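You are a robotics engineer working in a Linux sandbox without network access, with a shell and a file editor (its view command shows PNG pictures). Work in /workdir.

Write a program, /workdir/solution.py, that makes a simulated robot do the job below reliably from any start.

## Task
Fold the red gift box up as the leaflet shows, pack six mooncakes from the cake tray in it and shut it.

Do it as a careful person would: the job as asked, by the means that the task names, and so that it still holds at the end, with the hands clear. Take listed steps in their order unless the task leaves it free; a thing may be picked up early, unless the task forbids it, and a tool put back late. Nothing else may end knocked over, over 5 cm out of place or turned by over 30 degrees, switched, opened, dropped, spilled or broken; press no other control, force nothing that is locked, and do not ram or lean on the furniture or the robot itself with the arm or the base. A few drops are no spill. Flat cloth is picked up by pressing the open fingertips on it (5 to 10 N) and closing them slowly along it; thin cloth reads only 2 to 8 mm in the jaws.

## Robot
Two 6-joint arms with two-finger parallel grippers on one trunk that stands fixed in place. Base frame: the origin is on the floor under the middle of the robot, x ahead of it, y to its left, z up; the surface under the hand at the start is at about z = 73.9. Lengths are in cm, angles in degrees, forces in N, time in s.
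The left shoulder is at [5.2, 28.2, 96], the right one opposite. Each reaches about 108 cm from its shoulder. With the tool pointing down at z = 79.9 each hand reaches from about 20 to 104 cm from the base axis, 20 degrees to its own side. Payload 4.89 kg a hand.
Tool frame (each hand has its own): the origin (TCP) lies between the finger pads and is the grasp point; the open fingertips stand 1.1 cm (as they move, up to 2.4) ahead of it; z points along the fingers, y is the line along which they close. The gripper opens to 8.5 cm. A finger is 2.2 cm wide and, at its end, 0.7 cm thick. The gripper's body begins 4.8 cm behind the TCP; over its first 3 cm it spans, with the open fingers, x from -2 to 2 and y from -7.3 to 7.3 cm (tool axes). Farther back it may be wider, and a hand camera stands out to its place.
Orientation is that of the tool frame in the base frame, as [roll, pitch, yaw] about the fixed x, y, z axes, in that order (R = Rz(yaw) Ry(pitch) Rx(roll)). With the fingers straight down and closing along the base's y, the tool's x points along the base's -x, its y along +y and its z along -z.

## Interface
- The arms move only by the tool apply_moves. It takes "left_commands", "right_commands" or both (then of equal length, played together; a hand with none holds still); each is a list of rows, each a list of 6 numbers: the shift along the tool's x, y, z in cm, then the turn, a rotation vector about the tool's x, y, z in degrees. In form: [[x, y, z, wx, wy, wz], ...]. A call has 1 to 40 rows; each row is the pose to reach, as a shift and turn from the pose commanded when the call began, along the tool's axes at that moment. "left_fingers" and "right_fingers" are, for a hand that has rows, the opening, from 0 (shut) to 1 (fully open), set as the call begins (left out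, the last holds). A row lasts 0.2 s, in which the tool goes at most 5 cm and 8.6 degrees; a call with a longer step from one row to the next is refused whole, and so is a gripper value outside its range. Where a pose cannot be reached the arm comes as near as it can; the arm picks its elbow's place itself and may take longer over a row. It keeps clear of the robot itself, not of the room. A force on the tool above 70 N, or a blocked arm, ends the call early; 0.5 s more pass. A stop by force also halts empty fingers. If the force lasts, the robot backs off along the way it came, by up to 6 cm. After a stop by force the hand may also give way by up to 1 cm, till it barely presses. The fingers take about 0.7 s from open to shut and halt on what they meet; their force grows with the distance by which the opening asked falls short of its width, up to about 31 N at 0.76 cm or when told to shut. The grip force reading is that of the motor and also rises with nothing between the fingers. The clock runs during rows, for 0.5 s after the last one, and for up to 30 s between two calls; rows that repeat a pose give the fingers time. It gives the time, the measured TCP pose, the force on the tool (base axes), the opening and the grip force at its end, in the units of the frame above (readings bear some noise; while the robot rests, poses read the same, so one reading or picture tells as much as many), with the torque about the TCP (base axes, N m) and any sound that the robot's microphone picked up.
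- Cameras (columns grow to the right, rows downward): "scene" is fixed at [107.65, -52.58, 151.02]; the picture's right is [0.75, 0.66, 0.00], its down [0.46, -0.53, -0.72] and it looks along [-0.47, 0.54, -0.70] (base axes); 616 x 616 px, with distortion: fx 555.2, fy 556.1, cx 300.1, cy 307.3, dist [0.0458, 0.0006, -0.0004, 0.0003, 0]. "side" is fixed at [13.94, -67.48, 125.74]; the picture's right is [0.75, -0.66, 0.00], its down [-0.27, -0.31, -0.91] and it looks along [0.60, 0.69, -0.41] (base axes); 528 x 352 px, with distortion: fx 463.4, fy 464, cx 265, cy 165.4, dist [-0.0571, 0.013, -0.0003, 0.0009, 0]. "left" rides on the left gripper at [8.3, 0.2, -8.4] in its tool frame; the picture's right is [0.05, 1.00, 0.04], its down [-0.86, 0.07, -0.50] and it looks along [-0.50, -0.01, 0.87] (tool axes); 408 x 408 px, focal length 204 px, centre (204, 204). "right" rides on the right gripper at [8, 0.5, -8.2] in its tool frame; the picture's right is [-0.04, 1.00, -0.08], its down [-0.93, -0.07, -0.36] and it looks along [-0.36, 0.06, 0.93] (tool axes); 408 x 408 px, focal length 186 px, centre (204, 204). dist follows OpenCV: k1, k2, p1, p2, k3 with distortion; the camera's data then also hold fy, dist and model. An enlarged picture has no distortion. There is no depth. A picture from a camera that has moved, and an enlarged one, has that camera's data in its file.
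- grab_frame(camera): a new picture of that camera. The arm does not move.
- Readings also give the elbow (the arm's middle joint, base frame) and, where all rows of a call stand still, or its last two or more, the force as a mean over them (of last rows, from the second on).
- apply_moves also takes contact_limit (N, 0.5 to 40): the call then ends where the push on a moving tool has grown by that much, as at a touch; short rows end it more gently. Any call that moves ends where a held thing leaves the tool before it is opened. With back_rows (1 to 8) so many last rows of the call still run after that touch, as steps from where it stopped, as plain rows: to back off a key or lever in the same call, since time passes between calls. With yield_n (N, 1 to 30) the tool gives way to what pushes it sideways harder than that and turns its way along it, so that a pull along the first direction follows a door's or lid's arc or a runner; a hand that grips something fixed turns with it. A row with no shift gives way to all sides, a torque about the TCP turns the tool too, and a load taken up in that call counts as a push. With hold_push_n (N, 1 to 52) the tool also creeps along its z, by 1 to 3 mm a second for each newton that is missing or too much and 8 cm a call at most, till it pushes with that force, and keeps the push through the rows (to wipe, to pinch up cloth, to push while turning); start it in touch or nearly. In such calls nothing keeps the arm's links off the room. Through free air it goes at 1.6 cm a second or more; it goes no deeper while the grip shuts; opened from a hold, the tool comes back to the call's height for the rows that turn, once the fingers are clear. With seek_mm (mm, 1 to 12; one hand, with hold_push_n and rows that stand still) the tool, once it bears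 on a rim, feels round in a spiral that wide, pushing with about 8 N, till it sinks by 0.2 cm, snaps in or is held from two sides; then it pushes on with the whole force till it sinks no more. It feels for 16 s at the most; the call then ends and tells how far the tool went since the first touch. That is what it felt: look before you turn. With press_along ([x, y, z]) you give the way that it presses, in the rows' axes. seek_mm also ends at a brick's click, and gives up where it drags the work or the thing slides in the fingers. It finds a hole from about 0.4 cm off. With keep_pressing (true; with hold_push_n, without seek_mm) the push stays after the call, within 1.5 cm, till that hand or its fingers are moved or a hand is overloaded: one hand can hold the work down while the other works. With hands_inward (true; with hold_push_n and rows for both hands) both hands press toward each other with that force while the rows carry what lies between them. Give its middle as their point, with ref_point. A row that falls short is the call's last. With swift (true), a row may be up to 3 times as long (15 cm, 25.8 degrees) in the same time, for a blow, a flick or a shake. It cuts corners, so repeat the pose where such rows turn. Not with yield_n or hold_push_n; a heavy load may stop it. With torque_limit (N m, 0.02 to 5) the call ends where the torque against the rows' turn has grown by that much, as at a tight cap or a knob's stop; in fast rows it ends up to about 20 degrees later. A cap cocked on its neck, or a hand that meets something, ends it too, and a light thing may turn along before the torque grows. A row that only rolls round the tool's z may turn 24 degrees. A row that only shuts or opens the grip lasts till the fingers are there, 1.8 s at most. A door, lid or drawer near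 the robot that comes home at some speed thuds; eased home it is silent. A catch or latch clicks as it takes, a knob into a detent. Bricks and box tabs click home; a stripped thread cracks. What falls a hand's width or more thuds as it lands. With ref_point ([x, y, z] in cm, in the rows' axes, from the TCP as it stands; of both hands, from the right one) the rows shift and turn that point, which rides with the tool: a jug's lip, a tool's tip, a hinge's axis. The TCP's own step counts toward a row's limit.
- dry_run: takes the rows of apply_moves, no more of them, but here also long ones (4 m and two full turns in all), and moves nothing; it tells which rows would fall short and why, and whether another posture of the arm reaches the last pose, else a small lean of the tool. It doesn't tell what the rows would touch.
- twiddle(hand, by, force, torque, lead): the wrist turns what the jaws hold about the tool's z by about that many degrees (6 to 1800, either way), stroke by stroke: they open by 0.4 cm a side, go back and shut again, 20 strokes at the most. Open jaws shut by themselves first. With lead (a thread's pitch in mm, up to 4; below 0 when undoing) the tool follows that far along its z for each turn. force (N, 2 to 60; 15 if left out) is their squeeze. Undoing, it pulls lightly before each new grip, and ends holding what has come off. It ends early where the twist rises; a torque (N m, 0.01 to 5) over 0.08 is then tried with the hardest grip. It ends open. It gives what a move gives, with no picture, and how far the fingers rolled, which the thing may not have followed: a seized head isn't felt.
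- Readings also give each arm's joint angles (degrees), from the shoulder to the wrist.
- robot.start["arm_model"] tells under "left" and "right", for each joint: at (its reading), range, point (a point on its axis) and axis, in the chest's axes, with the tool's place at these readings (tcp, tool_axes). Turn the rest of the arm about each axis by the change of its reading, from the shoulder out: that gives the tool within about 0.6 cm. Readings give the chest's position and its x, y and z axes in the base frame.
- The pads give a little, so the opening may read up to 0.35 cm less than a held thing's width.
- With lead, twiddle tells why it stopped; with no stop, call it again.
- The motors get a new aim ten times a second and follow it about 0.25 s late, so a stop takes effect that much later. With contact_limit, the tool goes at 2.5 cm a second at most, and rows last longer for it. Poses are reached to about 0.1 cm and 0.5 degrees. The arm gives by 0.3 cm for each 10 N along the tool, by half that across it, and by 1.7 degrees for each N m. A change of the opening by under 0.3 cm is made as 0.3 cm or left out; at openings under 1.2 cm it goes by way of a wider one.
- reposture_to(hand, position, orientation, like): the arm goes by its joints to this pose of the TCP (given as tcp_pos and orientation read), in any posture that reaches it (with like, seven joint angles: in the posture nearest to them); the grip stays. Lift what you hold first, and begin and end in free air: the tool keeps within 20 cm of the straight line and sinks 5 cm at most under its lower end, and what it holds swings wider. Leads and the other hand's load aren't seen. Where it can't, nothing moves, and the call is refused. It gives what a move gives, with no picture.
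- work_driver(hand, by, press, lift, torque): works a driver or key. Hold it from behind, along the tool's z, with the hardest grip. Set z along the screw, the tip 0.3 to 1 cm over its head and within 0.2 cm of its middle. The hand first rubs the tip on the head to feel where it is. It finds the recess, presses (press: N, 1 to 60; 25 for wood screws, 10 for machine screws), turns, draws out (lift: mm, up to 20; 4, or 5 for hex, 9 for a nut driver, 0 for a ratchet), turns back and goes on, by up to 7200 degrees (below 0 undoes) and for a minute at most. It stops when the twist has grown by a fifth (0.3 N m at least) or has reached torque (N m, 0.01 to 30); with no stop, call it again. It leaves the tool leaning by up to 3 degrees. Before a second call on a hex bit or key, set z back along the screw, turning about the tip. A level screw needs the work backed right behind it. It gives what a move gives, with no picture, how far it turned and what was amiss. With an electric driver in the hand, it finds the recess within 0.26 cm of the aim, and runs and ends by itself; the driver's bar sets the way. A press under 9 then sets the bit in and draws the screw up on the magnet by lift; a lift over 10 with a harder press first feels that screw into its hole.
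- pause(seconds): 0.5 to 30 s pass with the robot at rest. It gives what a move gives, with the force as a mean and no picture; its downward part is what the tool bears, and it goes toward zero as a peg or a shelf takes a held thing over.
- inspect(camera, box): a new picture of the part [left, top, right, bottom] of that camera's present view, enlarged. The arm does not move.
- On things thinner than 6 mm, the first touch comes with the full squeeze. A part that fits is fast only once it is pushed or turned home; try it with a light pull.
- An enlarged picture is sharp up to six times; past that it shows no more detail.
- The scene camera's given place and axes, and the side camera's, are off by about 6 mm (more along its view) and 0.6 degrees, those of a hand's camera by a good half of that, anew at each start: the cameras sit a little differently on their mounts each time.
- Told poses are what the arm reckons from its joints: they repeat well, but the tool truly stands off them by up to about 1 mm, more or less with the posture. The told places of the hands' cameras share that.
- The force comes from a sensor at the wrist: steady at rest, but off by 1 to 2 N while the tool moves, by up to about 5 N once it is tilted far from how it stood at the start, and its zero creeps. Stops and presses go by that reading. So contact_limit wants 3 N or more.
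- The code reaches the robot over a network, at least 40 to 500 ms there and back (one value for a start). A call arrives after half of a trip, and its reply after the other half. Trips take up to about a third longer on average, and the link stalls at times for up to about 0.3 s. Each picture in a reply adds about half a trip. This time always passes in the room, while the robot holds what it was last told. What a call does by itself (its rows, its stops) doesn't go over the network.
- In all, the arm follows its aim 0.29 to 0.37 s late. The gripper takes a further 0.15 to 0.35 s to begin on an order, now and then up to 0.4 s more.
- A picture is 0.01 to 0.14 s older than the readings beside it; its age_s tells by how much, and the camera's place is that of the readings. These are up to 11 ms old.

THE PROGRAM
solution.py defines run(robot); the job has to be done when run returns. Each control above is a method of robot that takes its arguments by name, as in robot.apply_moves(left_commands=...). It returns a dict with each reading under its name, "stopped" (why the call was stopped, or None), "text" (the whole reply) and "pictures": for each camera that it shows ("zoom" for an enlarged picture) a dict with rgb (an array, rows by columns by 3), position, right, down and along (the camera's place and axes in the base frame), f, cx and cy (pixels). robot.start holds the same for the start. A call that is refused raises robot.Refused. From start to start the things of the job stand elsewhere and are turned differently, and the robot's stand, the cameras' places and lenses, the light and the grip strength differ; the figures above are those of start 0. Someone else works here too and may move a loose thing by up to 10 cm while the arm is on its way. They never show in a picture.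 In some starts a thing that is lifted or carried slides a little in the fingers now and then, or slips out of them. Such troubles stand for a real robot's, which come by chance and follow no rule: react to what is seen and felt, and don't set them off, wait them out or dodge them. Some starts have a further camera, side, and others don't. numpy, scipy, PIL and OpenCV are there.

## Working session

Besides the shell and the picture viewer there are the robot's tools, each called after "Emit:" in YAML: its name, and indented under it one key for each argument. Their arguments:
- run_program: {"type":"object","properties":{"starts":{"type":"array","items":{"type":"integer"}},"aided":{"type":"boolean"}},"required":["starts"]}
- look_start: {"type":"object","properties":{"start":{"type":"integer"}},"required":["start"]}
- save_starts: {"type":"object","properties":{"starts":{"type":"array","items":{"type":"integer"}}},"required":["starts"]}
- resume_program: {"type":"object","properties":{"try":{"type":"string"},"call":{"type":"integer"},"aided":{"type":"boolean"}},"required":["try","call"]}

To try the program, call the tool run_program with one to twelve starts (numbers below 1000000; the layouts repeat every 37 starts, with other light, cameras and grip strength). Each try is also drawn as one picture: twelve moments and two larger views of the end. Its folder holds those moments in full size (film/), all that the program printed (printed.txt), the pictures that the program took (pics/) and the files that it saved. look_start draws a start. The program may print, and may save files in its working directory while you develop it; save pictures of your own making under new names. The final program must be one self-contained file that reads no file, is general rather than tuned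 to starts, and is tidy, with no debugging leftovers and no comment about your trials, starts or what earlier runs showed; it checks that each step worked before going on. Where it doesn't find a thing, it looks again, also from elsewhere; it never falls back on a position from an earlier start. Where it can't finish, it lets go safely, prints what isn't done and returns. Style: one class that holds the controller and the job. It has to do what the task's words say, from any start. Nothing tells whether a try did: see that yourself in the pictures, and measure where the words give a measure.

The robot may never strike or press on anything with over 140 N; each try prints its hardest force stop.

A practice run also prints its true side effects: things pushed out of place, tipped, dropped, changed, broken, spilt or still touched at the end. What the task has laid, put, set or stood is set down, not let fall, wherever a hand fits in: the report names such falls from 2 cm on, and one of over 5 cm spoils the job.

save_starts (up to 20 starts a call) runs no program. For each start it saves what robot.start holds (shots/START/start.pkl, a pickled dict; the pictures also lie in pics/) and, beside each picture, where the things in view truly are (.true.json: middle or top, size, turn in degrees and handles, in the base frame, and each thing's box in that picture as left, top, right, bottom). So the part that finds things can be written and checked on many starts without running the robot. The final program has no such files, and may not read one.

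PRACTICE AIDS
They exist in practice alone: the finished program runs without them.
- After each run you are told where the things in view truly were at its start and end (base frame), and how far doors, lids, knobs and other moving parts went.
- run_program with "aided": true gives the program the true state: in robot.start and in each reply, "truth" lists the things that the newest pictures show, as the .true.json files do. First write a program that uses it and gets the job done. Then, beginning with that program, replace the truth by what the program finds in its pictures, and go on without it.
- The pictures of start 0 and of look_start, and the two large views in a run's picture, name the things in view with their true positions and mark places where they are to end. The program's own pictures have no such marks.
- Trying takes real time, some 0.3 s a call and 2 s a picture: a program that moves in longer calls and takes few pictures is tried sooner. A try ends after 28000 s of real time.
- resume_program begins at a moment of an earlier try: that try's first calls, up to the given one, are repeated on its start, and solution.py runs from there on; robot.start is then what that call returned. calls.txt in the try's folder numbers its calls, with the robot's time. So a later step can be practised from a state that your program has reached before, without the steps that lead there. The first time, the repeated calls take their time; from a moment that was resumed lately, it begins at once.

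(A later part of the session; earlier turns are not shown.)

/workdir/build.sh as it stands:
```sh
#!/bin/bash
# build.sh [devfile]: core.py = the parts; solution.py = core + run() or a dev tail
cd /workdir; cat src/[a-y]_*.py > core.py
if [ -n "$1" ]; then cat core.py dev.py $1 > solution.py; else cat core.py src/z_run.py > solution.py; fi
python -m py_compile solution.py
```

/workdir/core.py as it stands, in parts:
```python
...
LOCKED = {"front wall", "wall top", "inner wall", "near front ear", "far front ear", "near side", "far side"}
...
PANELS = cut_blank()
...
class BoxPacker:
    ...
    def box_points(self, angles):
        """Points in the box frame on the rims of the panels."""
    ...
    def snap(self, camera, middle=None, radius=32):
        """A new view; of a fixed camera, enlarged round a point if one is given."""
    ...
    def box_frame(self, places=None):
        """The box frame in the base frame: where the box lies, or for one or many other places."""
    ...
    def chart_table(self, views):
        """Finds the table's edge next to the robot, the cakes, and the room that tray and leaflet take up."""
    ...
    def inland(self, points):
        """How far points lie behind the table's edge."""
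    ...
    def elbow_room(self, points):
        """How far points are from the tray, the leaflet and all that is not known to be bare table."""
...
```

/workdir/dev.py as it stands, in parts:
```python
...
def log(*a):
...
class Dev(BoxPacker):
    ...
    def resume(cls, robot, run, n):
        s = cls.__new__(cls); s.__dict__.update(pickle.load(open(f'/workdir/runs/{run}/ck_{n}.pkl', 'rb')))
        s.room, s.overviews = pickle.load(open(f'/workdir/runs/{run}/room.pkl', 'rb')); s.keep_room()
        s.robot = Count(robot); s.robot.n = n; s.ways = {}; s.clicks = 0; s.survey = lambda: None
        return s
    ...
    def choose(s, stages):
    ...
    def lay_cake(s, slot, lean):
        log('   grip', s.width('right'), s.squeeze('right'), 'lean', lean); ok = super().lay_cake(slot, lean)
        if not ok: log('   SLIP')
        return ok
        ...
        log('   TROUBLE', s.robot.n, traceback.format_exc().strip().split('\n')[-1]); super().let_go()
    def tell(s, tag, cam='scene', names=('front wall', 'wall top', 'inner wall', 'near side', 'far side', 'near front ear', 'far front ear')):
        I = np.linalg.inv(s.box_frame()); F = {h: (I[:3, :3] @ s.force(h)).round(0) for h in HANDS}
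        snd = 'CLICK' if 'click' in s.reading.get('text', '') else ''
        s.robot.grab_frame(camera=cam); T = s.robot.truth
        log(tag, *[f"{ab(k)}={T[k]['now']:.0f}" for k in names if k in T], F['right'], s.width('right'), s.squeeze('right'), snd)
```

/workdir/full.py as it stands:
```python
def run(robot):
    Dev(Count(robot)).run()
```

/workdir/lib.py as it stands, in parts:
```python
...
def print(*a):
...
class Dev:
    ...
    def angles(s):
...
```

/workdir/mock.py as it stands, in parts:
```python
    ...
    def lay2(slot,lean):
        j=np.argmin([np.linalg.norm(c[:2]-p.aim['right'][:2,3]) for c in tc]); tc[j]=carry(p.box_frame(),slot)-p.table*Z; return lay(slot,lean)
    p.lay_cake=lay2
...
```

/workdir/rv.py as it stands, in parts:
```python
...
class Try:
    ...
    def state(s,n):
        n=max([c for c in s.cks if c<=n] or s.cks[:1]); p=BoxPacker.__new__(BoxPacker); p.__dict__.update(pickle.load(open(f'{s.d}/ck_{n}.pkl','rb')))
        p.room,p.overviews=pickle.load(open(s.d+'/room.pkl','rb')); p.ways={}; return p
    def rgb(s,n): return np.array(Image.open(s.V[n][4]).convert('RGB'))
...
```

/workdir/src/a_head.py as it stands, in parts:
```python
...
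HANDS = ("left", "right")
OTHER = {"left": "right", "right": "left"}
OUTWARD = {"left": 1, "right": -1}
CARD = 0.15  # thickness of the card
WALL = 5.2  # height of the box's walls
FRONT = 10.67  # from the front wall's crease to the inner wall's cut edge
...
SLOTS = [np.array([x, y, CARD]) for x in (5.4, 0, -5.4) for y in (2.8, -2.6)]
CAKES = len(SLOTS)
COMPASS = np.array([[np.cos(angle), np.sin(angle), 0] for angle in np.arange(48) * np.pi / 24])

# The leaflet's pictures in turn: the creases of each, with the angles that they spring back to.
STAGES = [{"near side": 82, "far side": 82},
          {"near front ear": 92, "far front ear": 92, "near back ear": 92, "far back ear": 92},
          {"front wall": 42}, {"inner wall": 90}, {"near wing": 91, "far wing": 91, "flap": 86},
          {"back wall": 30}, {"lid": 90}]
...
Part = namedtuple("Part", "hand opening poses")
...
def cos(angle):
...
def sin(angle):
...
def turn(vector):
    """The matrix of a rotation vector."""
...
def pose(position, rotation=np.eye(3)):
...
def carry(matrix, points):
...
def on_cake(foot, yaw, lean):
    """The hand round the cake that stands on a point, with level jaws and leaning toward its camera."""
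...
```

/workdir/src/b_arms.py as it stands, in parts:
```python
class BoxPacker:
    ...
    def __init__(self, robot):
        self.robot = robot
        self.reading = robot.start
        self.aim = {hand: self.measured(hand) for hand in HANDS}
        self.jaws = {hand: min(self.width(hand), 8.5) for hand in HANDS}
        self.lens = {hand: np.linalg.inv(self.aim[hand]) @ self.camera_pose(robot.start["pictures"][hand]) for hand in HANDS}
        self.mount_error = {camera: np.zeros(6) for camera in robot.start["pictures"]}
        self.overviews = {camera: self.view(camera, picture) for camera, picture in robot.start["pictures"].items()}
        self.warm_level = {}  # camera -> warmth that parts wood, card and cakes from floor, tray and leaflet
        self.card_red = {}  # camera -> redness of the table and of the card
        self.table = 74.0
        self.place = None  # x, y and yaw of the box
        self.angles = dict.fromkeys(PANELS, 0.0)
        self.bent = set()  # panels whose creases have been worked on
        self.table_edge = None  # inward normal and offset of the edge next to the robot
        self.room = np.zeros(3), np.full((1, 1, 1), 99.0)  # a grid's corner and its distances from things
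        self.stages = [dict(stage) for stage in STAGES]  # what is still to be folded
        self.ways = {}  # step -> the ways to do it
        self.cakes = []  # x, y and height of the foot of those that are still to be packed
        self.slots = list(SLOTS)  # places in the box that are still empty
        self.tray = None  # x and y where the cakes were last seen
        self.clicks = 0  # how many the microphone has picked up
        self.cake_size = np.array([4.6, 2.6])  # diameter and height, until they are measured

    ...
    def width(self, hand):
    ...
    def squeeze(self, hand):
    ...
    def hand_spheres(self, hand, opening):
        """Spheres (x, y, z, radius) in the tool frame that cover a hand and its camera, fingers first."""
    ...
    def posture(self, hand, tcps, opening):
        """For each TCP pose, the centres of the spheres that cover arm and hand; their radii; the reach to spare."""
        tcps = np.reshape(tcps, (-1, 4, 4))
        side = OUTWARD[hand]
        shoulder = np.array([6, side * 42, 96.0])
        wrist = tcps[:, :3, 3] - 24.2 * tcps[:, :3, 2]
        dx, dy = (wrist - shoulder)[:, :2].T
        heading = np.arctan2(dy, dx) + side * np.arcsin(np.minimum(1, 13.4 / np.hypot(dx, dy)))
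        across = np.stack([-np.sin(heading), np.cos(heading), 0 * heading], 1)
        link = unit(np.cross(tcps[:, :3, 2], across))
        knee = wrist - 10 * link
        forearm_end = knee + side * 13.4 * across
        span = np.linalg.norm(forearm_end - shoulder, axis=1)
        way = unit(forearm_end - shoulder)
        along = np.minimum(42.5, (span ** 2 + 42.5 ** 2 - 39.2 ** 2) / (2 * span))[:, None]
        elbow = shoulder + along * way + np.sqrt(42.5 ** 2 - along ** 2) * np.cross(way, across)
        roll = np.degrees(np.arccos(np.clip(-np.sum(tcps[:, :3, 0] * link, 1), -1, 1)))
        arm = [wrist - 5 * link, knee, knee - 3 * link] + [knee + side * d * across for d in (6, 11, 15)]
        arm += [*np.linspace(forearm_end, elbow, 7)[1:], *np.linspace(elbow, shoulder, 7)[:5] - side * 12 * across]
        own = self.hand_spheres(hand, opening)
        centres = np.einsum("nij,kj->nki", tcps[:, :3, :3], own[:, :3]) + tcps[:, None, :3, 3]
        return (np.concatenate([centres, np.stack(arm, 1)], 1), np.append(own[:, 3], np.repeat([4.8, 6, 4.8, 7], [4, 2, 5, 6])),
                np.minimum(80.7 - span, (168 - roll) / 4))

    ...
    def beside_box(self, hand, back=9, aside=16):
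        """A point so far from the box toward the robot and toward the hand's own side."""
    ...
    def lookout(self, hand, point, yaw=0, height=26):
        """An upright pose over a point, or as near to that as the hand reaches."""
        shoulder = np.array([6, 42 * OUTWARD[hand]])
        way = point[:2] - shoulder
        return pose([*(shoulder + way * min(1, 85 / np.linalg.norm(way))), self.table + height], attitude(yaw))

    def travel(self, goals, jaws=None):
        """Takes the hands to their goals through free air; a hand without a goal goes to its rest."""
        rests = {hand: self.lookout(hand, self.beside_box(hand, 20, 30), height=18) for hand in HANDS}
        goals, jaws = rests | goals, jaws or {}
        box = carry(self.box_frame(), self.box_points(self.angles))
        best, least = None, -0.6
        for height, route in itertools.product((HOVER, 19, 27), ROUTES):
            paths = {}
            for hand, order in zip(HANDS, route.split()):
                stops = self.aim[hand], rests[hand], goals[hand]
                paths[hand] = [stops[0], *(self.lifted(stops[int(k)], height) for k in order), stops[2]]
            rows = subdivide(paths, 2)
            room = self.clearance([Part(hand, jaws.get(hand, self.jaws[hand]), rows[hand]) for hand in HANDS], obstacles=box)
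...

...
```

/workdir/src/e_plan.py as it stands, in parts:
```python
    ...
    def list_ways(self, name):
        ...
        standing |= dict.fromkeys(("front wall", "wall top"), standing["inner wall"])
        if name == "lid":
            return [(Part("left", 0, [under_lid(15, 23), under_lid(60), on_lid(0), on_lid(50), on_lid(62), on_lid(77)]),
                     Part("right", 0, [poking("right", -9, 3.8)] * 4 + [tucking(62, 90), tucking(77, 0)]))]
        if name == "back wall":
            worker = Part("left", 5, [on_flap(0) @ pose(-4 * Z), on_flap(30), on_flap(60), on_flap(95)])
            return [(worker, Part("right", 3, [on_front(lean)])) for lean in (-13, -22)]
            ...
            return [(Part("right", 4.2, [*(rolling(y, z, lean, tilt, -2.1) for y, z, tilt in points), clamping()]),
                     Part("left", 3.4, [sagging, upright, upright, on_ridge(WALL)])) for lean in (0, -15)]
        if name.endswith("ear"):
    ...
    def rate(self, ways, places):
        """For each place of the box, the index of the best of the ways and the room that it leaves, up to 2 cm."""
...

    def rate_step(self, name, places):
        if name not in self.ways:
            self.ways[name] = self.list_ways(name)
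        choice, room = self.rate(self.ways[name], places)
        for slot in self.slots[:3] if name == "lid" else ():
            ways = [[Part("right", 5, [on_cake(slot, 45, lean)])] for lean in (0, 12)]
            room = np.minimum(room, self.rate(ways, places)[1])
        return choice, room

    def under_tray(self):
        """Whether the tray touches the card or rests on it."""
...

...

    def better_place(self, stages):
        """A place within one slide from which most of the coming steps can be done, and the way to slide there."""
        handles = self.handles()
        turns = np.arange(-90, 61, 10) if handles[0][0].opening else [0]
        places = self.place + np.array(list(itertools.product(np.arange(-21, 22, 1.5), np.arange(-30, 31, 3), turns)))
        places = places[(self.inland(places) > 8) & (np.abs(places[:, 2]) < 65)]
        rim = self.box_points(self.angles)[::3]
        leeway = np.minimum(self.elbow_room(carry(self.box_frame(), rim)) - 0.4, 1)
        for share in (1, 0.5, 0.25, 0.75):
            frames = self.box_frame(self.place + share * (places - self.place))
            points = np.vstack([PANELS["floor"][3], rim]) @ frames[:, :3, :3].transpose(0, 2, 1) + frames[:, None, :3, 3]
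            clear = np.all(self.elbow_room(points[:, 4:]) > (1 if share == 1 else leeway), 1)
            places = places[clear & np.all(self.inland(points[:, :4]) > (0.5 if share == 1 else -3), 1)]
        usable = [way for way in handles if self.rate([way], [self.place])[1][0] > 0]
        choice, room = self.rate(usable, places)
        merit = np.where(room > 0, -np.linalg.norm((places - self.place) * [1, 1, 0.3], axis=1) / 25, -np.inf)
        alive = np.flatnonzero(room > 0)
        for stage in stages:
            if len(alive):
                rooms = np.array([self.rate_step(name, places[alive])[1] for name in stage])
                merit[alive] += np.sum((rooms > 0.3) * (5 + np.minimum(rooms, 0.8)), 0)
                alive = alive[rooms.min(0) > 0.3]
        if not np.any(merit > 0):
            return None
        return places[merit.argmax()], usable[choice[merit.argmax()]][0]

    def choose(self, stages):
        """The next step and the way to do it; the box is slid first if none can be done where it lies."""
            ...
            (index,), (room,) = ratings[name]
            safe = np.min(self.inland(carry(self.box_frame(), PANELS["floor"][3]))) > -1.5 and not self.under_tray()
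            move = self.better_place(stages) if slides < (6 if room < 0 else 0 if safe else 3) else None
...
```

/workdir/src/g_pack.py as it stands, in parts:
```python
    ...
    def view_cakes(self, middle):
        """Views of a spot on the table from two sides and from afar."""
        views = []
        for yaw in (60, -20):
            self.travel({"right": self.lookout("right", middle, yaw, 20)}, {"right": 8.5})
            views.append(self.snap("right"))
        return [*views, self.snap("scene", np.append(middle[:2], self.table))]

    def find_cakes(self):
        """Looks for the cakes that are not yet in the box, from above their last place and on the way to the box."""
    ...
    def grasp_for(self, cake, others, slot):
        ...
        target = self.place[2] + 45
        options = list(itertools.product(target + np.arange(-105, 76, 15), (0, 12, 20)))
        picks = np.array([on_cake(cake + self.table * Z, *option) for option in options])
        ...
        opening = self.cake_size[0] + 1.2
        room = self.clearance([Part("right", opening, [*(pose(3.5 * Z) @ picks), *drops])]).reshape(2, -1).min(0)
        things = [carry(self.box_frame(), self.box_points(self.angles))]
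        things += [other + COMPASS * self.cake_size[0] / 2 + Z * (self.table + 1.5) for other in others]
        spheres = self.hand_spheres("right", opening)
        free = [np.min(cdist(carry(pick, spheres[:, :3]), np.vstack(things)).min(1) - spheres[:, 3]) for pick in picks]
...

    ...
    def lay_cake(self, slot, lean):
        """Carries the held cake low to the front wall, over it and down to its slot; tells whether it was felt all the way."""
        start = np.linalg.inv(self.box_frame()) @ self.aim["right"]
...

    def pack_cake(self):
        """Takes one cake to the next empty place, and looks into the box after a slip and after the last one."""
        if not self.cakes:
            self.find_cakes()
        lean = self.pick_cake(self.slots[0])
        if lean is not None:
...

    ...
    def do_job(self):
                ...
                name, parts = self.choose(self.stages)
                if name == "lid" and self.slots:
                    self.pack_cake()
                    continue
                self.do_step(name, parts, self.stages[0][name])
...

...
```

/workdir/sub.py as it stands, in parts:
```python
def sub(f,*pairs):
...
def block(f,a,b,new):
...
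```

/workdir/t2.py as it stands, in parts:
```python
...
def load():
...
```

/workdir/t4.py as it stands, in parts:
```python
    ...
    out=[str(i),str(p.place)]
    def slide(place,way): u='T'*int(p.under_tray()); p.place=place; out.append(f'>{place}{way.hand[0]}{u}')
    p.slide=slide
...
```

```bash
cd /workdir && grep -h "   grip" runs/04[5-9]*/log.txt runs/050*/log.txt | awk '{print $NF}' | sort | uniq -c; grep -h "   inner wall" runs/04[0-9]*/log.txt runs/050*/log.txt | cut -c1-45 | sort | uniq -c; sed -n 150,229p src/c_eyes.py; cat sub.py rep.py; cat t2.py | head -30
```

```text
     50 0
      7 12
      3 20
     10    inner wall [('r', [0.0, -0.0, -35.0]), ('l
      1    inner wall [('r', [0.0, -15.0, -35.0]), ('
            card, table, rest = np.vstack(card), np.vstack(table), np.vstack(rest)[:, 1]
            if min(len(card), len(table)) > 300:
                self.card_red[camera], warmths = zip(np.percentile(table, 65, 0), np.median(card, 0))
                grey = np.median(np.append(rest[rest < min(warmths) - 0.4], min(warmths) - 0.6))
                self.warm_level[camera] = (min(warmths) + grey) / 2

    def fit_box(self, views, place, calibrate=False):
        """Fits the box's place and bent creases, or else the cameras' mounts, to its outline in the views.

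        Gives the place, the angles, the mounting errors and, for each view, how many points of
        the outline agree and how many are in sight.
        """
        views = [view for view in views if view["camera"] in self.card_red]
        creases = sorted(self.bent)
        cameras = sorted({view["camera"] for view in views}) if calibrate else []
        guess = np.concatenate([place, [self.angles[name] for name in creases], np.zeros(6 * len(cameras))])
        doubt = np.concatenate([[2, 2, 6], [8] * len(creases), *([[0.6] * 6] * len(cameras))])

        def unpack(values):
            errors = values[3 + len(creases):].reshape(-1, 6)
            return values[:3], self.angles | dict(zip(creases, values[3:])), self.mount_error | dict(zip(cameras, errors))

        def misfits(values, matches):
            where, angles, errors = unpack(values)
            folded = fold(angles)
            frames = self.box_frame(where) @ np.array([folded[name] for name in PANELS])
            for view, (owner, flat, edges, normals, scale, _) in zip(views, matches):
                points = np.einsum("nij,nj->ni", frames[owner, :3, :3], flat) + frames[owner, :3, 3]
                yield np.sum((self.project(view, points, errors[view["camera"]]) - edges) * normals, 1) * scale

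        def cost(values, matches, tolerance):
            misfit = np.concatenate(list(misfits(values, matches)))
            return np.append(misfit / (1 + (misfit / tolerance) ** 2) ** 0.4, 0.15 * (values - guess) / doubt)

        values, kept = guess, self.mount_error
        for reach in (2.2, 1.2, 0.6, 0.4):
            where, angles, self.mount_error = unpack(values)
            matches = [self.match_outline(view, where, angles, reach) for view in views]
            values = optimize.least_squares(cost, values, args=(matches, reach / 3), x_scale=doubt, max_nfev=8).x
        counts = [(np.sum(np.abs(misfit) < 0.2), match[-1]) for misfit, match in zip(misfits(values, matches), matches)]
        result = *unpack(values), np.array(counts)
        self.mount_error = kept
        return result

    def likely_angle(self, views, crease):
        """The angle of one crease at which the box's silhouette best covers what is red."""
        choices = np.append(self.angles[crease], np.arange(-48 if crease.endswith("ear") else 0, 97, 8))
        cover = np.append(4.0, np.zeros(len(choices) - 1))
        for view in views:
            table, card = self.card_red[view["camera"]]
            pixel = np.linalg.norm(view["pose"][:3, 3] - self.box_frame()[:3, 3]) / view["focal"][0]
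            vote = np.clip(4 * (view["red"] - table) / (card - table) - 2, -1, 1) * view["open"] * pixel ** 2
            vote *= view["tones"][0] > self.warm_level[view["camera"]]
            cover += [np.sum(vote * self.silhouette(view, self.place, self.angles | {crease: angle})) for angle in choices]
        return choices[cover.argmax()]

    def recognise(self, views, place, creases=()):
        """Takes over the box's place and angles if they agree with the views; `creases` may be at any angle."""
        known = self.place, self.angles
        self.place, self.angles, _, counts = self.fit_box(views, place)
        for crease in creases:
            angle = self.likely_angle(views, crease)
            if abs(angle - self.angles[crease]) > 8:
                self.angles[crease] = angle
                self.place, self.angles, _, counts = self.fit_box(views, self.place)
        agreeing, in_sight = counts.sum(0)
        if agreeing < max(60, 0.62 * in_sight):
            self.place, self.angles = known
            return False
        return True

    def look(self, creases=()):
        """Finds the box anew: where it was, else round about, else with the hands out of the way."""
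        for _ in range(2):
            views = [self.snap(camera, carry(self.box_frame(), 5 * Y)) for camera in (*HANDS, "scene")]
            if self.recognise(views, self.place, creases) or self.recognise(views, self.search_box(views), creases):
                return
            self.travel({hand: self.lookout(hand, self.beside_box(hand)) for hand in HANDS})
            creases = [name for name in PANELS if name in self.bent]
        raise RuntimeError("the box is not to be made out")
def sub(f,*pairs):
    f='/workdir/'+f; s=open(f).read()
    for a,b in pairs:
        assert a in s,(f,a); s=s.replace(a,b)
    open(f,'w').write(s)
def block(f,a,b,new):
    f='/workdir/'+f; s=open(f).read(); i=s.index(a); j=s.index(b,i+1) if b else len(s)
    open(f,'w').write(s[:i]+new+s[j:])
# rep.py RUNPREFIX : compact story of each try
import sys,glob,re
for d in sorted(glob.glob('runs/'+sys.argv[1]+'*')):
    try: L=open(d+'/log.txt').read().split('\n')
    except FileNotFoundError: print(d,'no log'); continue
    out=[]; last=''
    for l in L:
        s=l.strip()
        if s.startswith('=='): call=s.split()[3]
        elif re.match(r'(near|far|front|inner|back|flap|lid)',s):
            n=s.split(' [')[0]; out.append(''.join(w[0] for w in n.split())+('g' if 'wing' in n else '')+'@'+call)
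        elif s.startswith('slide'): out.append('>')
        elif s.startswith(('TROUBLE','OFF','SLIP','count')): out.append('\n    '+re.sub(' +',' ',s.replace('RuntimeError: ',''))[:110]+' |')
        elif s.startswith('LOOK FAILED'): out.append('LF'+s.split()[2])
        elif 'heard' in s: out.append('('+s.split()[0]+s.split('heard:')[-1].strip()[:14]+')')
        if s.startswith(('look','LOOK')): last=s
    print(d[5:],' '.join(out)); print('   ',re.sub(' +',' ',last)[:230]); print('   ',open(d+'/printed.txt').read().strip()[-200:])
from core import *
import pickle
def load():
    out=[]
    for d in pickle.load(open('/tmp/P.pkl','rb')):
        p=BoxPacker(d['robot']); p.__dict__.update({k:d[k] for k in('table','place','mount_error','card_red','warm_level')}); out.append(p)
    return out
def mont(ims,cols,f='v/m.png'):
    ims=[np.dstack([i]*3) if i.ndim==2 else i for i in ims]
    while len(ims)%cols: ims.append(ims[0]*0)
    cv2.imwrite(f,np.clip(np.vstack([np.hstack(ims[i:i+cols]) for i in range(0,len(ims),cols)]),0,255).astype(np.uint8)[...,::-1])
if __name__=='__main__':
    ims=[]
    for p in load():
        for c in('scene','right'):
            v=p.overviews[c]; w=np.log((v['rgb'][...,0]+4)/(v['rgb'][...,2]+4))
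            im=cv2.applyColorMap(np.clip((w+.4)*110,0,255).astype(np.uint8),cv2.COLORMAP_TURBO)[...,::-1]
            ims.append(cv2.resize(im*(.4+.6*v['open'][...,None]),(190,190),interpolation=cv2.INTER_AREA))
    mont(ims,8)grep: runs/04[5-9]*/log.txt: No such file or directory
grep: runs/04[0-9]*/log.txt: No such file or directory
```

```bash
cd /workdir && cat > t7.py <<'E'
from rv import *
from t2 import load
def states():
    out={}
    for i,p in enumerate(load()):
        p.chart_table([v for c,v in p.overviews.items() if c!='side' and c in p.warm_level]); out[i]=p
    for i in range(20,32): out[i]=Try(f'050_start{i}').state(14)
    return out
if __name__=='__main__':
    for i,p in states().items():
        n=p.table_edge[:2]; t=np.array([-n[1],n[0]]); a=np.degrees(np.arctan2(n[1],n[0]))
        print(i,'edge %.0f deg %.0f'%(a,p.table_edge[2]),'box in %.0f along %.0f yaw %.0f'%(p.inland(p.place),p.place[:2]@t,p.place[2]-a),'tray in %.0f along %.0f'%(p.inland(p.tray),p.tray@t),'dist L %.0f R %.0f'%tuple(np.linalg.norm(p.tray-[6,s]) for s in (42,-42)))
E
python t7.py
```

```text
0 edge -3 deg 51 box in 16 along 19 yaw 6 tray in 18 along -15 dist L 87 R 66
1 edge -1 deg 49 box in 14 along 13 yaw 32 tray in 22 along -25 dist L 94 R 67
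2 edge 8 deg 62 box in 26 along 15 yaw 22 tray in 19 along -19 dist L 91 R 85
3 edge 4 deg 63 box in 22 along 18 yaw 17 tray in 26 along -24 dist L 104 R 88
4 edge -14 deg 53 box in 19 along 28 yaw 7 tray in 23 along -12 dist L 97 R 66
5 edge 7 deg 67 box in 17 along 22 yaw 49 tray in 20 along -17 dist L 95 R 90
6 edge -6 deg 62 box in 16 along 10 yaw -22 tray in 15 along -32 dist L 105 R 67
7 edge -12 deg 53 box in 16 along 17 yaw 3 tray in 29 along -14 dist L 101 R 72
8 edge 10 deg 56 box in 16 along 24 yaw 28 tray in 15 along -11 dist L 77 R 79
9 edge -15 deg 57 box in 16 along 1 yaw 5 tray in 28 along -22 dist L 111 R 71
10 edge 6 deg 55 box in 17 along 13 yaw -6 tray in 20 along -15 dist L 85 R 78
11 edge 2 deg 59 box in 16 along 14 yaw -14 tray in 22 along -25 dist L 99 R 78
12 edge -6 deg 60 box in 15 along 15 yaw -31 tray in 18 along -10 dist L 92 R 74
13 edge -6 deg 56 box in 14 along 20 yaw -16 tray in 23 along -24 dist L 101 R 71
14 edge 8 deg 54 box in 13 along 7 yaw 21 tray in 15 along -36 dist L 96 R 70
15 edge 1 deg 54 box in 20 along 6 yaw -14 tray in 22 along -27 dist L 98 R 73
16 edge 0 deg 59 box in 15 along 25 yaw 16 tray in 15 along -27 dist L 96 R 69
17 edge 0 deg 60 box in 18 along 19 yaw 19 tray in 25 along -23 dist L 102 R 81
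18 edge -12 deg 51 box in 16 along 15 yaw 25 tray in 17 along -20 dist L 95 R 57
19 edge 14 deg 55 box in 13 along 22 yaw 5 tray in 23 along -10 dist L 80 R 88
20 edge -3 deg 58 box in 19 along 6 yaw 25 tray in 20 along -27 dist L 101 R 71
21 edge -5 deg 60 box in 16 along 14 yaw -7 tray in 17 along -12 dist L 93 R 74
22 edge 10 deg 55 box in 14 along 11 yaw 4 tray in 17 along -21 dist L 85 R 77
23 edge 4 deg 57 box in 19 along 27 yaw -22 tray in 18 along -11 dist L 85 R 79
24 edge 10 deg 68 box in 20 along 34 yaw -27 tray in 13 along -13 dist L 86 R 88
25 edge 11 deg 52 box in 15 along 13 yaw 6 tray in 20 along -19 dist L 83 R 77
26 edge 5 deg 52 box in 16 along 12 yaw 8 tray in 24 along -20 dist L 90 R 77
27 edge 6 deg 64 box in 17 along 20 yaw -17 tray in 22 along -6 dist L 90 R 92
28 edge -6 deg 64 box in 18 along 6 yaw -6 tray in 25 along -28 dist L 112 R 80
29 edge 13 deg 60 box in 16 along 28 yaw 25 tray in 23 along -8 dist L 83 R 93
30 edge -6 deg 65 box in 14 along 14 yaw -1 tray in 28 along -20 dist L 111 R 85
31 edge 7 deg 55 box in 26 along 17 yaw 23 tray in 20 along -24 dist L 91 R 77
```

```bash
cd /workdir && cat > e1.py <<'E'
from sub import *
sub('src/a_head.py',
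 ('OUTWARD = {"left": 1, "right": -1}\n','OUTWARD = {"left": 1, "right": -1}\nSHOULDERS = {hand: np.array([6, 42 * OUTWARD[hand], 96.0]) for hand in HANDS}  # where the arms swing about\n'),
 ('        self.tray = None  # x and y where the cakes were last seen\n','        self.tray = None  # x and y where the cakes were last seen\n        self.packer = "right"  # the hand that fetches the cakes\n'))
sub('src/b_arms.py',
 ('''        side = OUTWARD[hand]
        shoulder = np.array([6, side * 42, 96.0])
''','''        side, shoulder = OUTWARD[hand], SHOULDERS[hand]
'''),
 ('        shoulder = np.array([6, 42 * OUTWARD[hand]])\n','        shoulder = SHOULDERS[hand][:2]\n'),
 ('''    def travel(self, goals, jaws=None):
''','''    def rest(self, hand):
        """A pose on the hand's own side of the box and of the robot, out of the other hand's way."""
        x, y = self.beside_box(hand, 20, 30)
        return self.lookout(hand, np.array([x, OUTWARD[hand] * max(OUTWARD[hand] * y, 25)]), height=18)

    def travel(self, goals, jaws=None):
'''),
 ('{hand: self.lookout(hand, self.beside_box(hand, 20, 30), height=18) for hand in HANDS}','{hand: self.rest(hand) for hand in HANDS}'))
sub('src/e_plan.py',
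 ('for lean in (0, -15)]','for lean in (0, -15, -24)]'),
 ('''    def rate_step(self, name, places):
        if name''','''    def packing_ways(self):
        """The ways to the empty slots for the hands that reach all over the tray."""
        reach = {hand: np.linalg.norm(self.tray - SHOULDERS[hand][:2]) for hand in HANDS}
        hands = [hand for hand in sorted(HANDS, key=reach.get) if reach[hand] <= max(89, min(reach.values()))]
        return [[Part(hand, 5, [on_cake(slot, 45, lean) for slot in self.slots])] for hand in hands for lean in CAKE_LEANS]

    def rate_step(self, name, places):
        """Rates the ways to do a step; the lid is shut where the cakes can be packed too."""
        if name'''),
 ('''        for slot in self.slots[:3] if name == "lid" else ():
            ways = [[Part("right", 5, [on_cake(slot, 45, lean)])] for lean in (0, 12)]
            room = np.minimum(room, self.rate(ways, places)[1])
''','''        if name == "lid" and self.slots:
            room = np.minimum(room, self.rate(self.packing_ways(), places)[1])
'''))
sub('src/a_head.py',('CAKES = len(SLOTS)\n','CAKES = len(SLOTS)\nCAKE_LEANS = (0, 12, 20)  # of a hand that holds a cake; it reaches farther as it leans\n'))
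sub('src/g_pack.py',
 ('''        views = []
        for yaw in (60, -20):
            self.travel({"right": self.lookout("right", middle, yaw, 20)}, {"right": 8.5})
            views.append(self.snap("right"))
''','''        hand, views = self.packer, []
        for yaw in (-60, 20):
            self.travel({hand: self.lookout(hand, middle, OUTWARD[hand] * yaw, 20)}, {hand: 8.5})
            views.append(self.snap(hand))
'''),
 ('target + np.arange(-105, 76, 15), (0, 12, 20))','np.arange(-90, 91, 15) - 30 * OUTWARD[self.packer], CAKE_LEANS)'),
 ('Part("right", opening, [*(pose','Part(self.packer, opening, [*(pose'),
 ('self.hand_spheres("right", opening)','self.hand_spheres(self.packer, opening)'),
 ('''        if not self.cakes:
            self.find_cakes()
''','''        ways = self.packing_ways()
        (index,), _ = self.rate(ways, [self.place])
        self.packer = ways[index][0].hand
        if not self.cakes:
            self.find_cakes()
'''))
s=open('/workdir/src/g_pack.py').read().replace('"right"','self.packer'); open('/workdir/src/g_pack.py','w').write(s)
sub('dev.py',("s.width('right'), s.squeeze('right'), 'lean', lean","s.packer, s.width(s.packer), s.squeeze(s.packer), 'lean', lean"),
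 ("s.ways = {}; s.clicks = 0;","s.ways = {}; s.clicks = 0; s.packer = getattr(s, 'packer', 'right');"))
sub('rv.py',("p.ways={}; return p","p.ways={}; p.packer=getattr(p,'packer','right'); return p"))
sub('mock.py',("p.aim['right']","p.aim[p.packer]"))
E
python e1.py && ./build.sh full.py && cat > t8.py <<'E'
# planner on synthetic stands: t8.py seed count  |  t8.py L layouts...
from t7 import *
import copy,time
try: S=pickle.load(open('/tmp/S.pkl','rb'))
except Exception:
    S=states()
    for p in S.values(): p.overviews=p.robot=p.reading=None; p.room=p.room[0],p.room[1].astype(np.float32)
    pickle.dump(S,open('/tmp/S.pkl','wb'))
np.set_printoptions(precision=0,suppress=True,linewidth=200)
def restand(p,ang,dist,side):
    n=p.table_edge[:2]; a0=np.degrees(np.arctan2(n[1],n[0])); d0=p.table_edge[2]
    M=pose(0*Z,turn(ang*Z))@pose([dist-d0,side,0])@pose(0*Z,turn(-a0*Z)); I=np.linalg.inv(M)
    p.place=np.array([*carry(M,[*p.place[:2],0])[:2],p.place[2]+ang-a0]); p.tray=carry(M,[*p.tray,0])[:2]
    p.table_edge=np.array([cos(ang),sin(ang),dist]); er=p.elbow_room; p.elbow_room=lambda pts: er(carry(I,pts))
W={}
def plan(p,tag,short=False):
    t=time.time(); out=[tag,str(p.place)]; p.ways=W; p.packer='right'
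    def slide(place,way): u='T'*int(p.under_tray()); p.place=place; out.append(f'>{place}{way.hand[0]}{u}')
    p.slide=slide; stages=[dict(s) for s in STAGES]; ok=True; low=9
    try:
        while stages:
            name,way=p.choose(stages); r=p.rate_step(name,[p.place])[1][0]; low=min(low,r); p.angles[name]=stages[0].pop(name)
            if name=='inner wall': p.angles|={'front wall':90,'wall top':90}
            out.append(''.join(w[0] for w in name.split())+':'+way[0].hand[0]+str([w is way for w in p.ways[name]].index(True))+('(%.1f)'%r if r<0 else ''))
            stages=[s for s in stages if s]
        w=p.packing_ways(); k=p.rate(w,[p.place])[0][0]; out.append(f'pack {w[k][0].hand}{k%3} {np.linalg.norm(p.tray-SHOULDERS[w[k][0].hand][:2]):.0f}')
    except RuntimeError as e: out.append('FAIL '+str(e)[-16:]); ok=False
    if short and ok and low>=0: out=[tag,str(sum(o[0]=='>' for o in out)),out[-1]]
    print(re.sub(r'\.? +',' ',' '.join(out)).replace('[ ','[').replace('.]',']'),round(time.time()-t),flush=True)
if sys.argv[1]=='L':
    for i in sys.argv[2:] or S: plan(copy.deepcopy(S[int(i)]),str(i))
elif sys.argv[1]=='S':
    for q in sys.argv[2:]:
        i,*st=map(int,q.split(',')); p=copy.deepcopy(S[i]); restand(p,*st); plan(p,q)
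else:
    R=np.random.default_rng(int(sys.argv[1]))
    for _ in range(int(sys.argv[2])):
        i=R.integers(32); p=copy.deepcopy(S[i]); st=R.integers(0,16),R.integers(60,69),R.integers(-3,4); restand(p,*st); plan(p,','.join(map(str,(i,*st))),True)
E
python t8.py L 24 29
```

```text
Traceback (most recent call last):
  File "/workdir/e1.py", line 2, in <module>
    sub('src/a_head.py',
    ~~~^^^^^^^^^^^^^^^^^
  File "/workdir/sub.py", line 4, in sub
    assert a in s,(f,a); s=s.replace(a,b)
           ^^^^^^
AssertionError: ('/workdir/src/a_head.py', '        self.tray = None  # x and y where the cakes were last seen\n')
python3.13: can't open file '/workdir/t8.py': [Errno 2] No such file or directory
```

```bash
cd /workdir && grep -n "self.tray = None" src/*.py; python - <<'E'
s=open('/workdir/e1.py').read()
s=s.replace("where the arms swing about\\n'),\n ('        self.tray","where the arms swing about\\n'))\nsub('src/b_arms.py',\n ('        self.tray")
open('/workdir/e1.py','w').write(s)
E
python e1.py && ./build.sh full.py; cat > t8.py <<'E'
# planner on synthetic stands: t8.py seed count  |  t8.py L layouts... | t8.py S i,ang,dist,side ...
from t7 import *
import copy,time
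try: S=pickle.load(open('/tmp/S.pkl','rb'))
except Exception:
    S=states()
    for p in S.values(): p.overviews=p.robot=p.reading=None; p.room=p.room[0],p.room[1].astype(np.float32)
    pickle.dump(S,open('/tmp/S.pkl','wb'))
np.set_printoptions(precision=0,suppress=True,linewidth=200)
def restand(p,ang,dist,side):
    n=p.table_edge[:2]; a0=np.degrees(np.arctan2(n[1],n[0])); d0=p.table_edge[2]
    M=pose(0*Z,turn(ang*Z))@pose([dist-d0,side,0])@pose(0*Z,turn(-a0*Z)); I=np.linalg.inv(M)
    p.place=np.array([*carry(M,[*p.place[:2],0])[:2],p.place[2]+ang-a0]); p.tray=carry(M,[*p.tray,0])[:2]
    p.table_edge=np.array([cos(ang),sin(ang),dist]); er=p.elbow_room; p.elbow_room=lambda pts: er(carry(I,pts))
W={}
def plan(p,tag,short=False):
    t=time.time(); out=[tag,str(p.place)]; p.ways=W; p.packer='right'
    def slide(place,way): u='T'*int(p.under_tray()); p.place=place; out.append(f'>{place}{way.hand[0]}{u}')
    p.slide=slide; stages=[dict(s) for s in STAGES]; ok=True; low=9
    try:
        while stages:
            name,way=p.choose(stages); r=p.rate_step(name,[p.place])[1][0]; low=min(low,r); p.angles[name]=stages[0].pop(name)
            if name=='inner wall': p.angles|={'front wall':90,'wall top':90}
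            out.append(''.join(w[0] for w in name.split())+':'+way[0].hand[0]+str([w is way for w in p.ways[name]].index(True))+('(%.1f)'%r if r<0 else ''))
            stages=[s for s in stages if s]
        w=p.packing_ways(); k=p.rate(w,[p.place])[0][0]; out.append(f'pack {w[k][0].hand}{k%3} {np.linalg.norm(p.tray-SHOULDERS[w[k][0].hand][:2]):.0f}')
    except RuntimeError as e: out.append('FAIL '+str(e)[-16:]); ok=False
    if short and ok and low>=0: out=[tag,str(sum(o[0]=='>' for o in out)),out[-1]]
    print(re.sub(r'\.? +',' ',' '.join(out)).replace('[ ','[').replace('.]',']'),round(time.time()-t),flush=True)
if sys.argv[1]=='L':
    for i in sys.argv[2:] or S: plan(copy.deepcopy(S[int(i)]),str(i))
elif sys.argv[1]=='S':
    for q in sys.argv[2:]:
        i,*st=map(int,q.split(',')); p=copy.deepcopy(S[i]); restand(p,*st); plan(p,q)
else:
    R=np.random.default_rng(int(sys.argv[1]))
    for _ in range(int(sys.argv[2])):
        i=R.integers(32); p=copy.deepcopy(S[i]); st=R.integers(0,16),R.integers(60,69),R.integers(-3,4); restand(p,*st); plan(p,','.join(map(str,(i,*st))),True)
E
python t8.py L 24 29
```

```text
src/b_arms.py:24:        self.tray = None  # x and y where the cakes were last seen
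24 [81 49 -17] >[75 40 -17]l fs:l4 >[77 31 -37]l ns:l1 nfe:r1 nbe:l0 fbe:l2 ffe:r1(-0.9) FAIL n the front wall 1
29 [67 45 38] fs:l3 >[66 33 -52]l ns:l1 nfe:r0 ffe:r0 nbe:l0 fbe:l0 fw:r1 >[67 33 -32]l iw:r0 >[67 33 28]l fw:l3 f:l8 >[67 33 58]l nw:r6 bw:l1 >[67 30 28]l l:l0 pack left0 83 2
```

```bash
cd /workdir && cat > t9.py <<'E'
from rv import *
S=pickle.load(open('/tmp/S.pkl','rb')); p=S[24]
G=np.array(list(itertools.product(np.arange(66,90,1.),np.arange(18,52,1.5),np.arange(-70,91,10))),float)
G=G[p.inland(G)>8]
for stage in STAGES:
    rim=p.box_points(p.angles)[::3]; F=p.box_frame(G)
    pts=np.vstack([PANELS['floor'][3],rim])@F[:,:3,:3].transpose(0,2,1)+F[:,None,:3,3]
    ok=np.all(p.elbow_room(pts[:,4:])>1,1)&np.all(p.inland(pts[:,:4])>0.5,1); P=G[ok]
    for name in stage:
        c,r=p.rate_step(name,P)
        print(f'{name:15s}',len(P),(r>0.3).sum(),' '.join(f'{y}:{(r[P[:,2]==y]>.3).sum()}' for y in range(-90,91,10) if (r[P[:,2]==y]>.3).any()), P[r>.3].mean(0))
    p.angles|=stage
    if 'inner wall' in stage: p.angles|=dict.fromkeys(LOCKED,90)
E
python t9.py
```

```text
near side       1879 24 -70:14 -60:1 -40:1 -30:6 0:1 10:1 [ 75.04  34.   -52.08]
far side        1879 200 -70:6 -60:1 -40:1 -30:11 -20:19 -10:23 0:27 10:39 20:32 30:18 40:10 50:6 60:5 70:1 80:1 [76.81 36.16  6.3 ]
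near front ear  2264 208 -60:3 -40:2 -30:15 -20:26 -10:40 0:46 10:50 20:23 30:3 [77.23 37.05 -2.79]
far front ear   2264 19 -70:15 -40:2 -30:2 [ 74.32  34.97 -62.63]
near back ear   2264 262 -60:3 -40:3 -30:16 -20:32 -10:50 0:59 10:63 20:31 30:5 [77.4  37.75 -1.98]
far back ear    2264 34 -70:24 -60:3 -40:3 -30:4 [ 74.97  32.43 -61.76]
front wall      2268 43 -70:5 -60:1 10:1 20:2 30:4 40:6 50:6 60:8 70:10 [76.49 33.21 34.42]
inner wall      2866 10 -20:1 0:1 30:8 [78. 30. 22.]
near wing       3181 27 60:4 70:8 80:10 90:5 [84.19 28.78 75.93]
far wing        3181 217 10:2 20:12 30:19 40:28 50:30 60:34 70:37 80:32 90:23 [84.21 29.68 58.57]
flap            3181 242 10:1 20:9 30:17 40:9 50:31 60:38 70:49 80:51 90:37 [82.91 30.23 65.  ]
back wall       3615 173 -20:6 -10:23 0:34 10:48 20:34 30:20 40:7 50:1 [78.82 26.83 10.06]
lid             4057 146 -10:54 0:58 10:33 20:1 [78.15 30.42 -1.3 ]
```

```bash
cd /workdir && sed -i 's/p.inland(G)>8/p.inland(G)>6/; s/pts\[:,:4\])>0.5/pts[:,:4])>-3/' t9.py && python t9.py; grep -h -A1 "slide" runs/050*/log.txt | grep -v '^--' | grep slide | wc -l; python - <<'E'
import glob,re,numpy as np
np.set_printoptions(precision=1,suppress=True)
for f in sorted(glob.glob('/workdir/runs/050*/log.txt')):
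    L=open(f).read().split('\n')
    for i,l in enumerate(L):
        if l.strip().startswith('slide'):
            a,b=[np.array(x.split(),float) for x in re.findall(r'\[(.*?)\]',l)]
            lk=[x for x in L[i+1:i+9] if x.strip().startswith('look')]
            c=np.array(re.findall(r'\[(.*?)\]',lk[1])[0].split(),float)
            print(f[18:25],b-a,'err',c-b,l.split(']')[-1])
E
```

```text
near side       2687 147 -70:47 -60:27 -50:15 -40:9 -30:6 -20:9 -10:9 0:12 10:12 20:1 [ 72.67  34.94 -43.06]
far side        2687 570 -70:22 -60:20 -50:16 -40:26 -30:35 -20:46 -10:52 0:58 10:74 20:65 30:43 40:31 50:26 60:22 70:17 80:12 90:5 [74.2  36.44  4.77]
near front ear  3119 496 -70:1 -60:25 -50:21 -40:29 -30:46 -20:57 -10:73 0:81 10:89 20:55 30:18 40:1 [74.62 37.07 -8.99]
far front ear   3119 156 -70:52 -60:29 -50:25 -40:27 -30:18 -20:5 [ 72.38  36.41 -53.53]
near back ear   3119 572 -60:16 -50:21 -40:31 -30:51 -20:67 -10:87 0:98 10:106 20:67 30:25 40:3 [74.82 37.89 -6.5 ]
far back ear    3119 215 -70:65 -60:47 -50:35 -40:35 -30:26 -20:7 [ 72.78  35.55 -53.21]
front wall      3126 192 -70:20 -60:11 -50:5 0:1 10:9 20:14 30:18 40:21 50:25 60:28 70:34 80:6 [73.88 33.7  27.24]
inner wall      3880 65 -40:4 -30:8 -20:15 -10:3 0:8 10:10 20:5 30:11 40:1 [74.02 32.12 -2.46]
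near wing       4288 30 50:3 60:4 70:8 80:10 90:5 [83.4  28.4  73.33]
far wing        4288 258 10:14 20:29 30:31 40:28 50:30 60:34 70:37 80:32 90:23 [82.68 28.94 52.44]
flap            4288 286 10:11 20:23 30:21 40:25 50:31 60:38 70:49 80:51 90:37 [81.69 29.57 58.99]
back wall       4743 396 -30:1 -20:25 -10:48 0:66 10:87 20:69 30:47 40:29 50:15 60:6 70:2 80:1 [76.21 27.87 12.98]
lid             5185 314 -20:11 -10:107 0:107 10:73 20:16 [75.55 31.35 -0.76]
26
start20 [ -6.   3. -10.] err [0.2 0.1 0.4]  left 2.8 False
start21 [-4.5  9.   0. ] err [0.1 0.  0. ]  left 0 True
start21 [ 0. -6. 10.] err [0.1 0.1 0.3]  left 2.8 False
start22 [ -3.   3. -10.] err [-0.  -0.   0.3]  left 2.8 False
start22 [ 0. -3. 10.] err [0.1 0.  0.1]  left 2.8 False
start23 [-7.5 -6.  30. ] err [ 0.2 -0.   0.1]  left 2.8 False
start23 [ 1.5 -6.   0. ] err [0.1 0.  0.3]  left 2.8 False
start24 [-6. -9.  0.] err [ 0.4  0.4 -1.2]  left 0 False
start24 [  0.  -3. -20.] err [ 0.1  0.1 -0.6]  left 2.8 False
start24 [ 0. -3. 60.] err [ 0.1 -0.2 -0.3]  left 2.8 False
start25 [-3. -6.  0.] err [ 0.   0.1 -0.3]  left 2.8 False
start26 [  0.   0. -10.] err [ 0.1  0.  -0. ]  left 2.8 False
start27 [ -4.5   0.  -20. ] err [ 0.1 -0.  -0.1]  left 2.8 False
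start27 [  0. -12.  50.] err [ 0.3 -0.1  0.5]  left 2.8 False
start27 [ -1.5   0.  -10. ] err [0.2 0.1 0.7]  left 2.8 False
start27 [0. 3. 0.] err [0.2 0.2 0.6]  left 2.8 False
start28 [ -6.   0. -20.] err [ 0.1 -0.1 -0.2]  left 2.8 False
start28 [-1.5  0.  30. ] err [-0.  -0.  -0.1]  left 2.8 False
start29 [ -1.5  -9.  -80. ] err [0.  0.1 0.2]  left 2.8 False
start29 [ 1.5 -3.  10. ] err [ 0.3 -0.3 -0.1]  left 2.8 False
start29 [-1.5  3.  60. ] err [ 0.2  0.1 -0.1]  left 2.8 False
start29 [ 3. -3. 30.] err [0.  0.1 0.4]  left 2.8 False
start30 [-1.5  0.   0. ] err [ 0.1  0.  -0.5]  left 0 False
start30 [  0.  -3. -40.] err [ 0.2 -0.  -0. ]  left 2.8 False
start30 [-1.5  0.  50. ] err [ 0.2 -0.1 -0.1]  left 2.8 False
start31 [-13.5  -6.  -20. ] err [ 0.1 -0.1  0.3]  left 2.8 False
```

```bash
cd /workdir && cat > e2.py <<'E'
from sub import *
block('src/e_plan.py','    def better_place','    def choose','''    def better_place(self, stages):
        """A place within one slide from which most of the coming steps can be done, and the way to slide there."""
        handles = self.handles()
        turns = np.arange(-120, 121, 10) if handles[0][0].opening else [0]
        places = self.place + np.array(list(itertools.product(np.arange(-21, 22, 1.5), np.arange(-30, 31, 2), turns)))
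        places = places[(self.overhang(places) < 3) & (np.abs(places[:, 2] - 10) < 75)]
        rim = self.box_points(self.angles)[::3]
        leeway = np.minimum(self.elbow_room(carry(self.box_frame(), rim)) - 0.4, 1)
        for share in (1, 0.5, 0.25, 0.75):
            between = self.place + share * (places - self.place)
            clear = np.all(self.elbow_room(self.placed(rim, between)) > (1 if share == 1 else leeway), 1)
            places = places[clear & (self.overhang(between) < 5)]
        usable = [way for way in handles if self.rate([way], [self.place])[1][0] > 0]
        choice, room = self.rate(usable, places)
        effort = np.linalg.norm((places - self.place) * [1, 1, 0.3], axis=1) / 25 + np.maximum(self.overhang(places) + 0.5, 0) / 2
        merit = np.where(room > 0, -effort, -np.inf)
        alive = np.flatnonzero(room > 0)
        for stage in stages:
            if len(alive):
                rooms = np.array([self.rate_step(name, places[alive])[1] for name in stage])
                merit[alive] += np.sum((rooms > 0.3) * (5 + np.minimum(rooms, 0.8)), 0)
                alive = alive[rooms.min(0) > 0.3]
        if not np.any(merit > 0):
            return None
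        return places[merit.argmax()], usable[choice[merit.argmax()]][0]

''')
sub('src/e_plan.py',
 ('np.min(self.inland(carry(self.box_frame(), PANELS["floor"][3]))) > -1.5 and','self.overhang([self.place])[0] < 4 and'),
 ('''    def under_tray(self):''','''    def placed(self, points, places):
        """Where points of the box frame lie, for each place of the box."""
        frames = self.box_frame(places)
        return points @ frames[:, :3, :3].transpose(0, 2, 1) + frames[:, None, :3, 3]

    def overhang(self, places):
        """How far the floor, or the root of the open lid, stands out over the table's edge."""
        return -np.min(self.inland(self.placed(np.vstack([PANELS["floor"][3], 16 * Y]), places)), 1)

    def under_tray(self):'''),
 ('''the lid is shut where the cakes can be packed too."""''','''the lid is shut well on the table, where the cakes can be packed too."""'''),
 ('''        if name == "lid" and self.slots:
            room = np.minimum(room, self.rate(self.packing_ways(), places)[1])
''','''        if name == "lid":
            room = np.minimum(room, -self.overhang(places))
            if self.slots:
                room = np.minimum(room, self.rate(self.packing_ways(), places)[1])
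'''))
E
python e2.py; ./build.sh full.py; python t8.py L 24 29 27 5; (python t8.py 1 25 > /tmp/a.txt & python t8.py 2 25 > /tmp/b.txt; wait; cat /tmp/a.txt /tmp/b.txt)
```

```text
24 [81 49 -17] >[74 33 -17]l ns:l1 fs:l0 nfe:r0 ffe:r1 nbe:l0 fbe:l2 >[72 35 13]l fw:l11 iw:r2 >[86 27 73]l nw:r7 fw:l7 f:l8 >[77 27 13]l bw:l0 l:l0 pack left0 86 6
29 [67 45 38] fs:l3 >[63 37 -2]l ns:l1 nfe:r0 ffe:r1 nbe:l0 fbe:l2 fw:r0 iw:r1 >[70 29 48]l nw:r7 fw:l4 f:l2 >[67 31 28]l bw:l0 l:l0 pack left0 83 5
27 [79 28 -11] ns:l3 fs:l0 nfe:r0 nbe:l0 >[74 28 -31]l ffe:r1 fbe:l0 fw:r0 iw:r1 >[74 16 19]l nw:l4 fw:l1 f:l1 bw:l0 >[74 18 9]l l:l0 pack left0 90 3
5 [81 33 56] >[78 21 56]l ns:r7 fs:l3 nfe:r0 nbe:l1 >[73 21 -4]l ffe:r1 fbe:l2 fw:r0 iw:r0 fw:l5 f:l4 >[78 13 16]l nw:l5 bw:l0 l:l0 pack right2 90 2
15,8,66,3 2 pack right1 90 2
1,2,67,3 2 pack right1 87 2
7,4,67,-1 3 pack right2 97 2
8,13,62,-1 4 pack left0 80 4
20,8,60,-3 1 pack right1 81 1
27,12,67,0 5 pack left0 88 6
26,5,64,2 2 pack right2 89 2
3,4,61,0 2 pack right1 86 1
31,2,63,-1 2 pack right1 80 1
28,3,64,-2 2 pack right1 86 2
0,12,60,-2 3 pack right1 84 1
15,7,61,3 2 pack right1 84 2
23,15,60,2 4 pack left0 78 5
9,8,68,-2 3 pack right1 98 2
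23,2,62,3 2 pack right2 83 3
13,8,62,-3 1 pack right1 86 2
13,9,64,2 2 pack right1 90 3
11,9,66,3 2 pack right2 91 3
13,0,66,0 2 pack right1 85 2
27,7,63,-3 2 pack left0 90 2
14,10,66,2 2 pack right1 83 4
6,9,67,-2 2 pack right1 83 3
11,13,65,0 2 pack right2 92 3
21,8,68,2 5 pack left0 90 7
1,2,64,2 1 pack right1 84 1
26,4,60,-1 1 pack right1 84 1
13,13,64,-3 2 pack right2 92 2
10,9,67,2 4 pack left0 92 3
31,3,67,-3 3 pack right1 85 3
17,4,61,1 1 pack right0 85 1
9,8,62,-2 2 pack right1 92 1
23,6,66,1 3 pack right2 89 5
30,6,61,1 1 pack right1 90 2
29,15,67,1 7 pack left0 87 7
12,6,60,-2 3 pack right2 82 2
10,5,65,0 3 pack right2 87 2
22,14,67,2 4 pack left0 90 4
31,5,68,3 3 pack right1 88 4
7,7,65,1 2 pack right1 98 3
22,1,64,-3 2 pack right1 78 2
30,3,64,3 1 pack right1 91 2
16,10,64,2 2 pack right2 82 4
19,10,64,-1 2 pack left0 90 2
18,8,67,1 3 pack right2 87 5
15,13,61,0 2 pack right1 88 2
15,14,63,1 2 pack right1 91 1
2,13,63,0 3 pack right2 89 2
3,11,65,-1 3 pack right1 95 3
24,8,60,-2 2 pack right1 78 5
8,1,64,-3 2 pack right1 79 3
```

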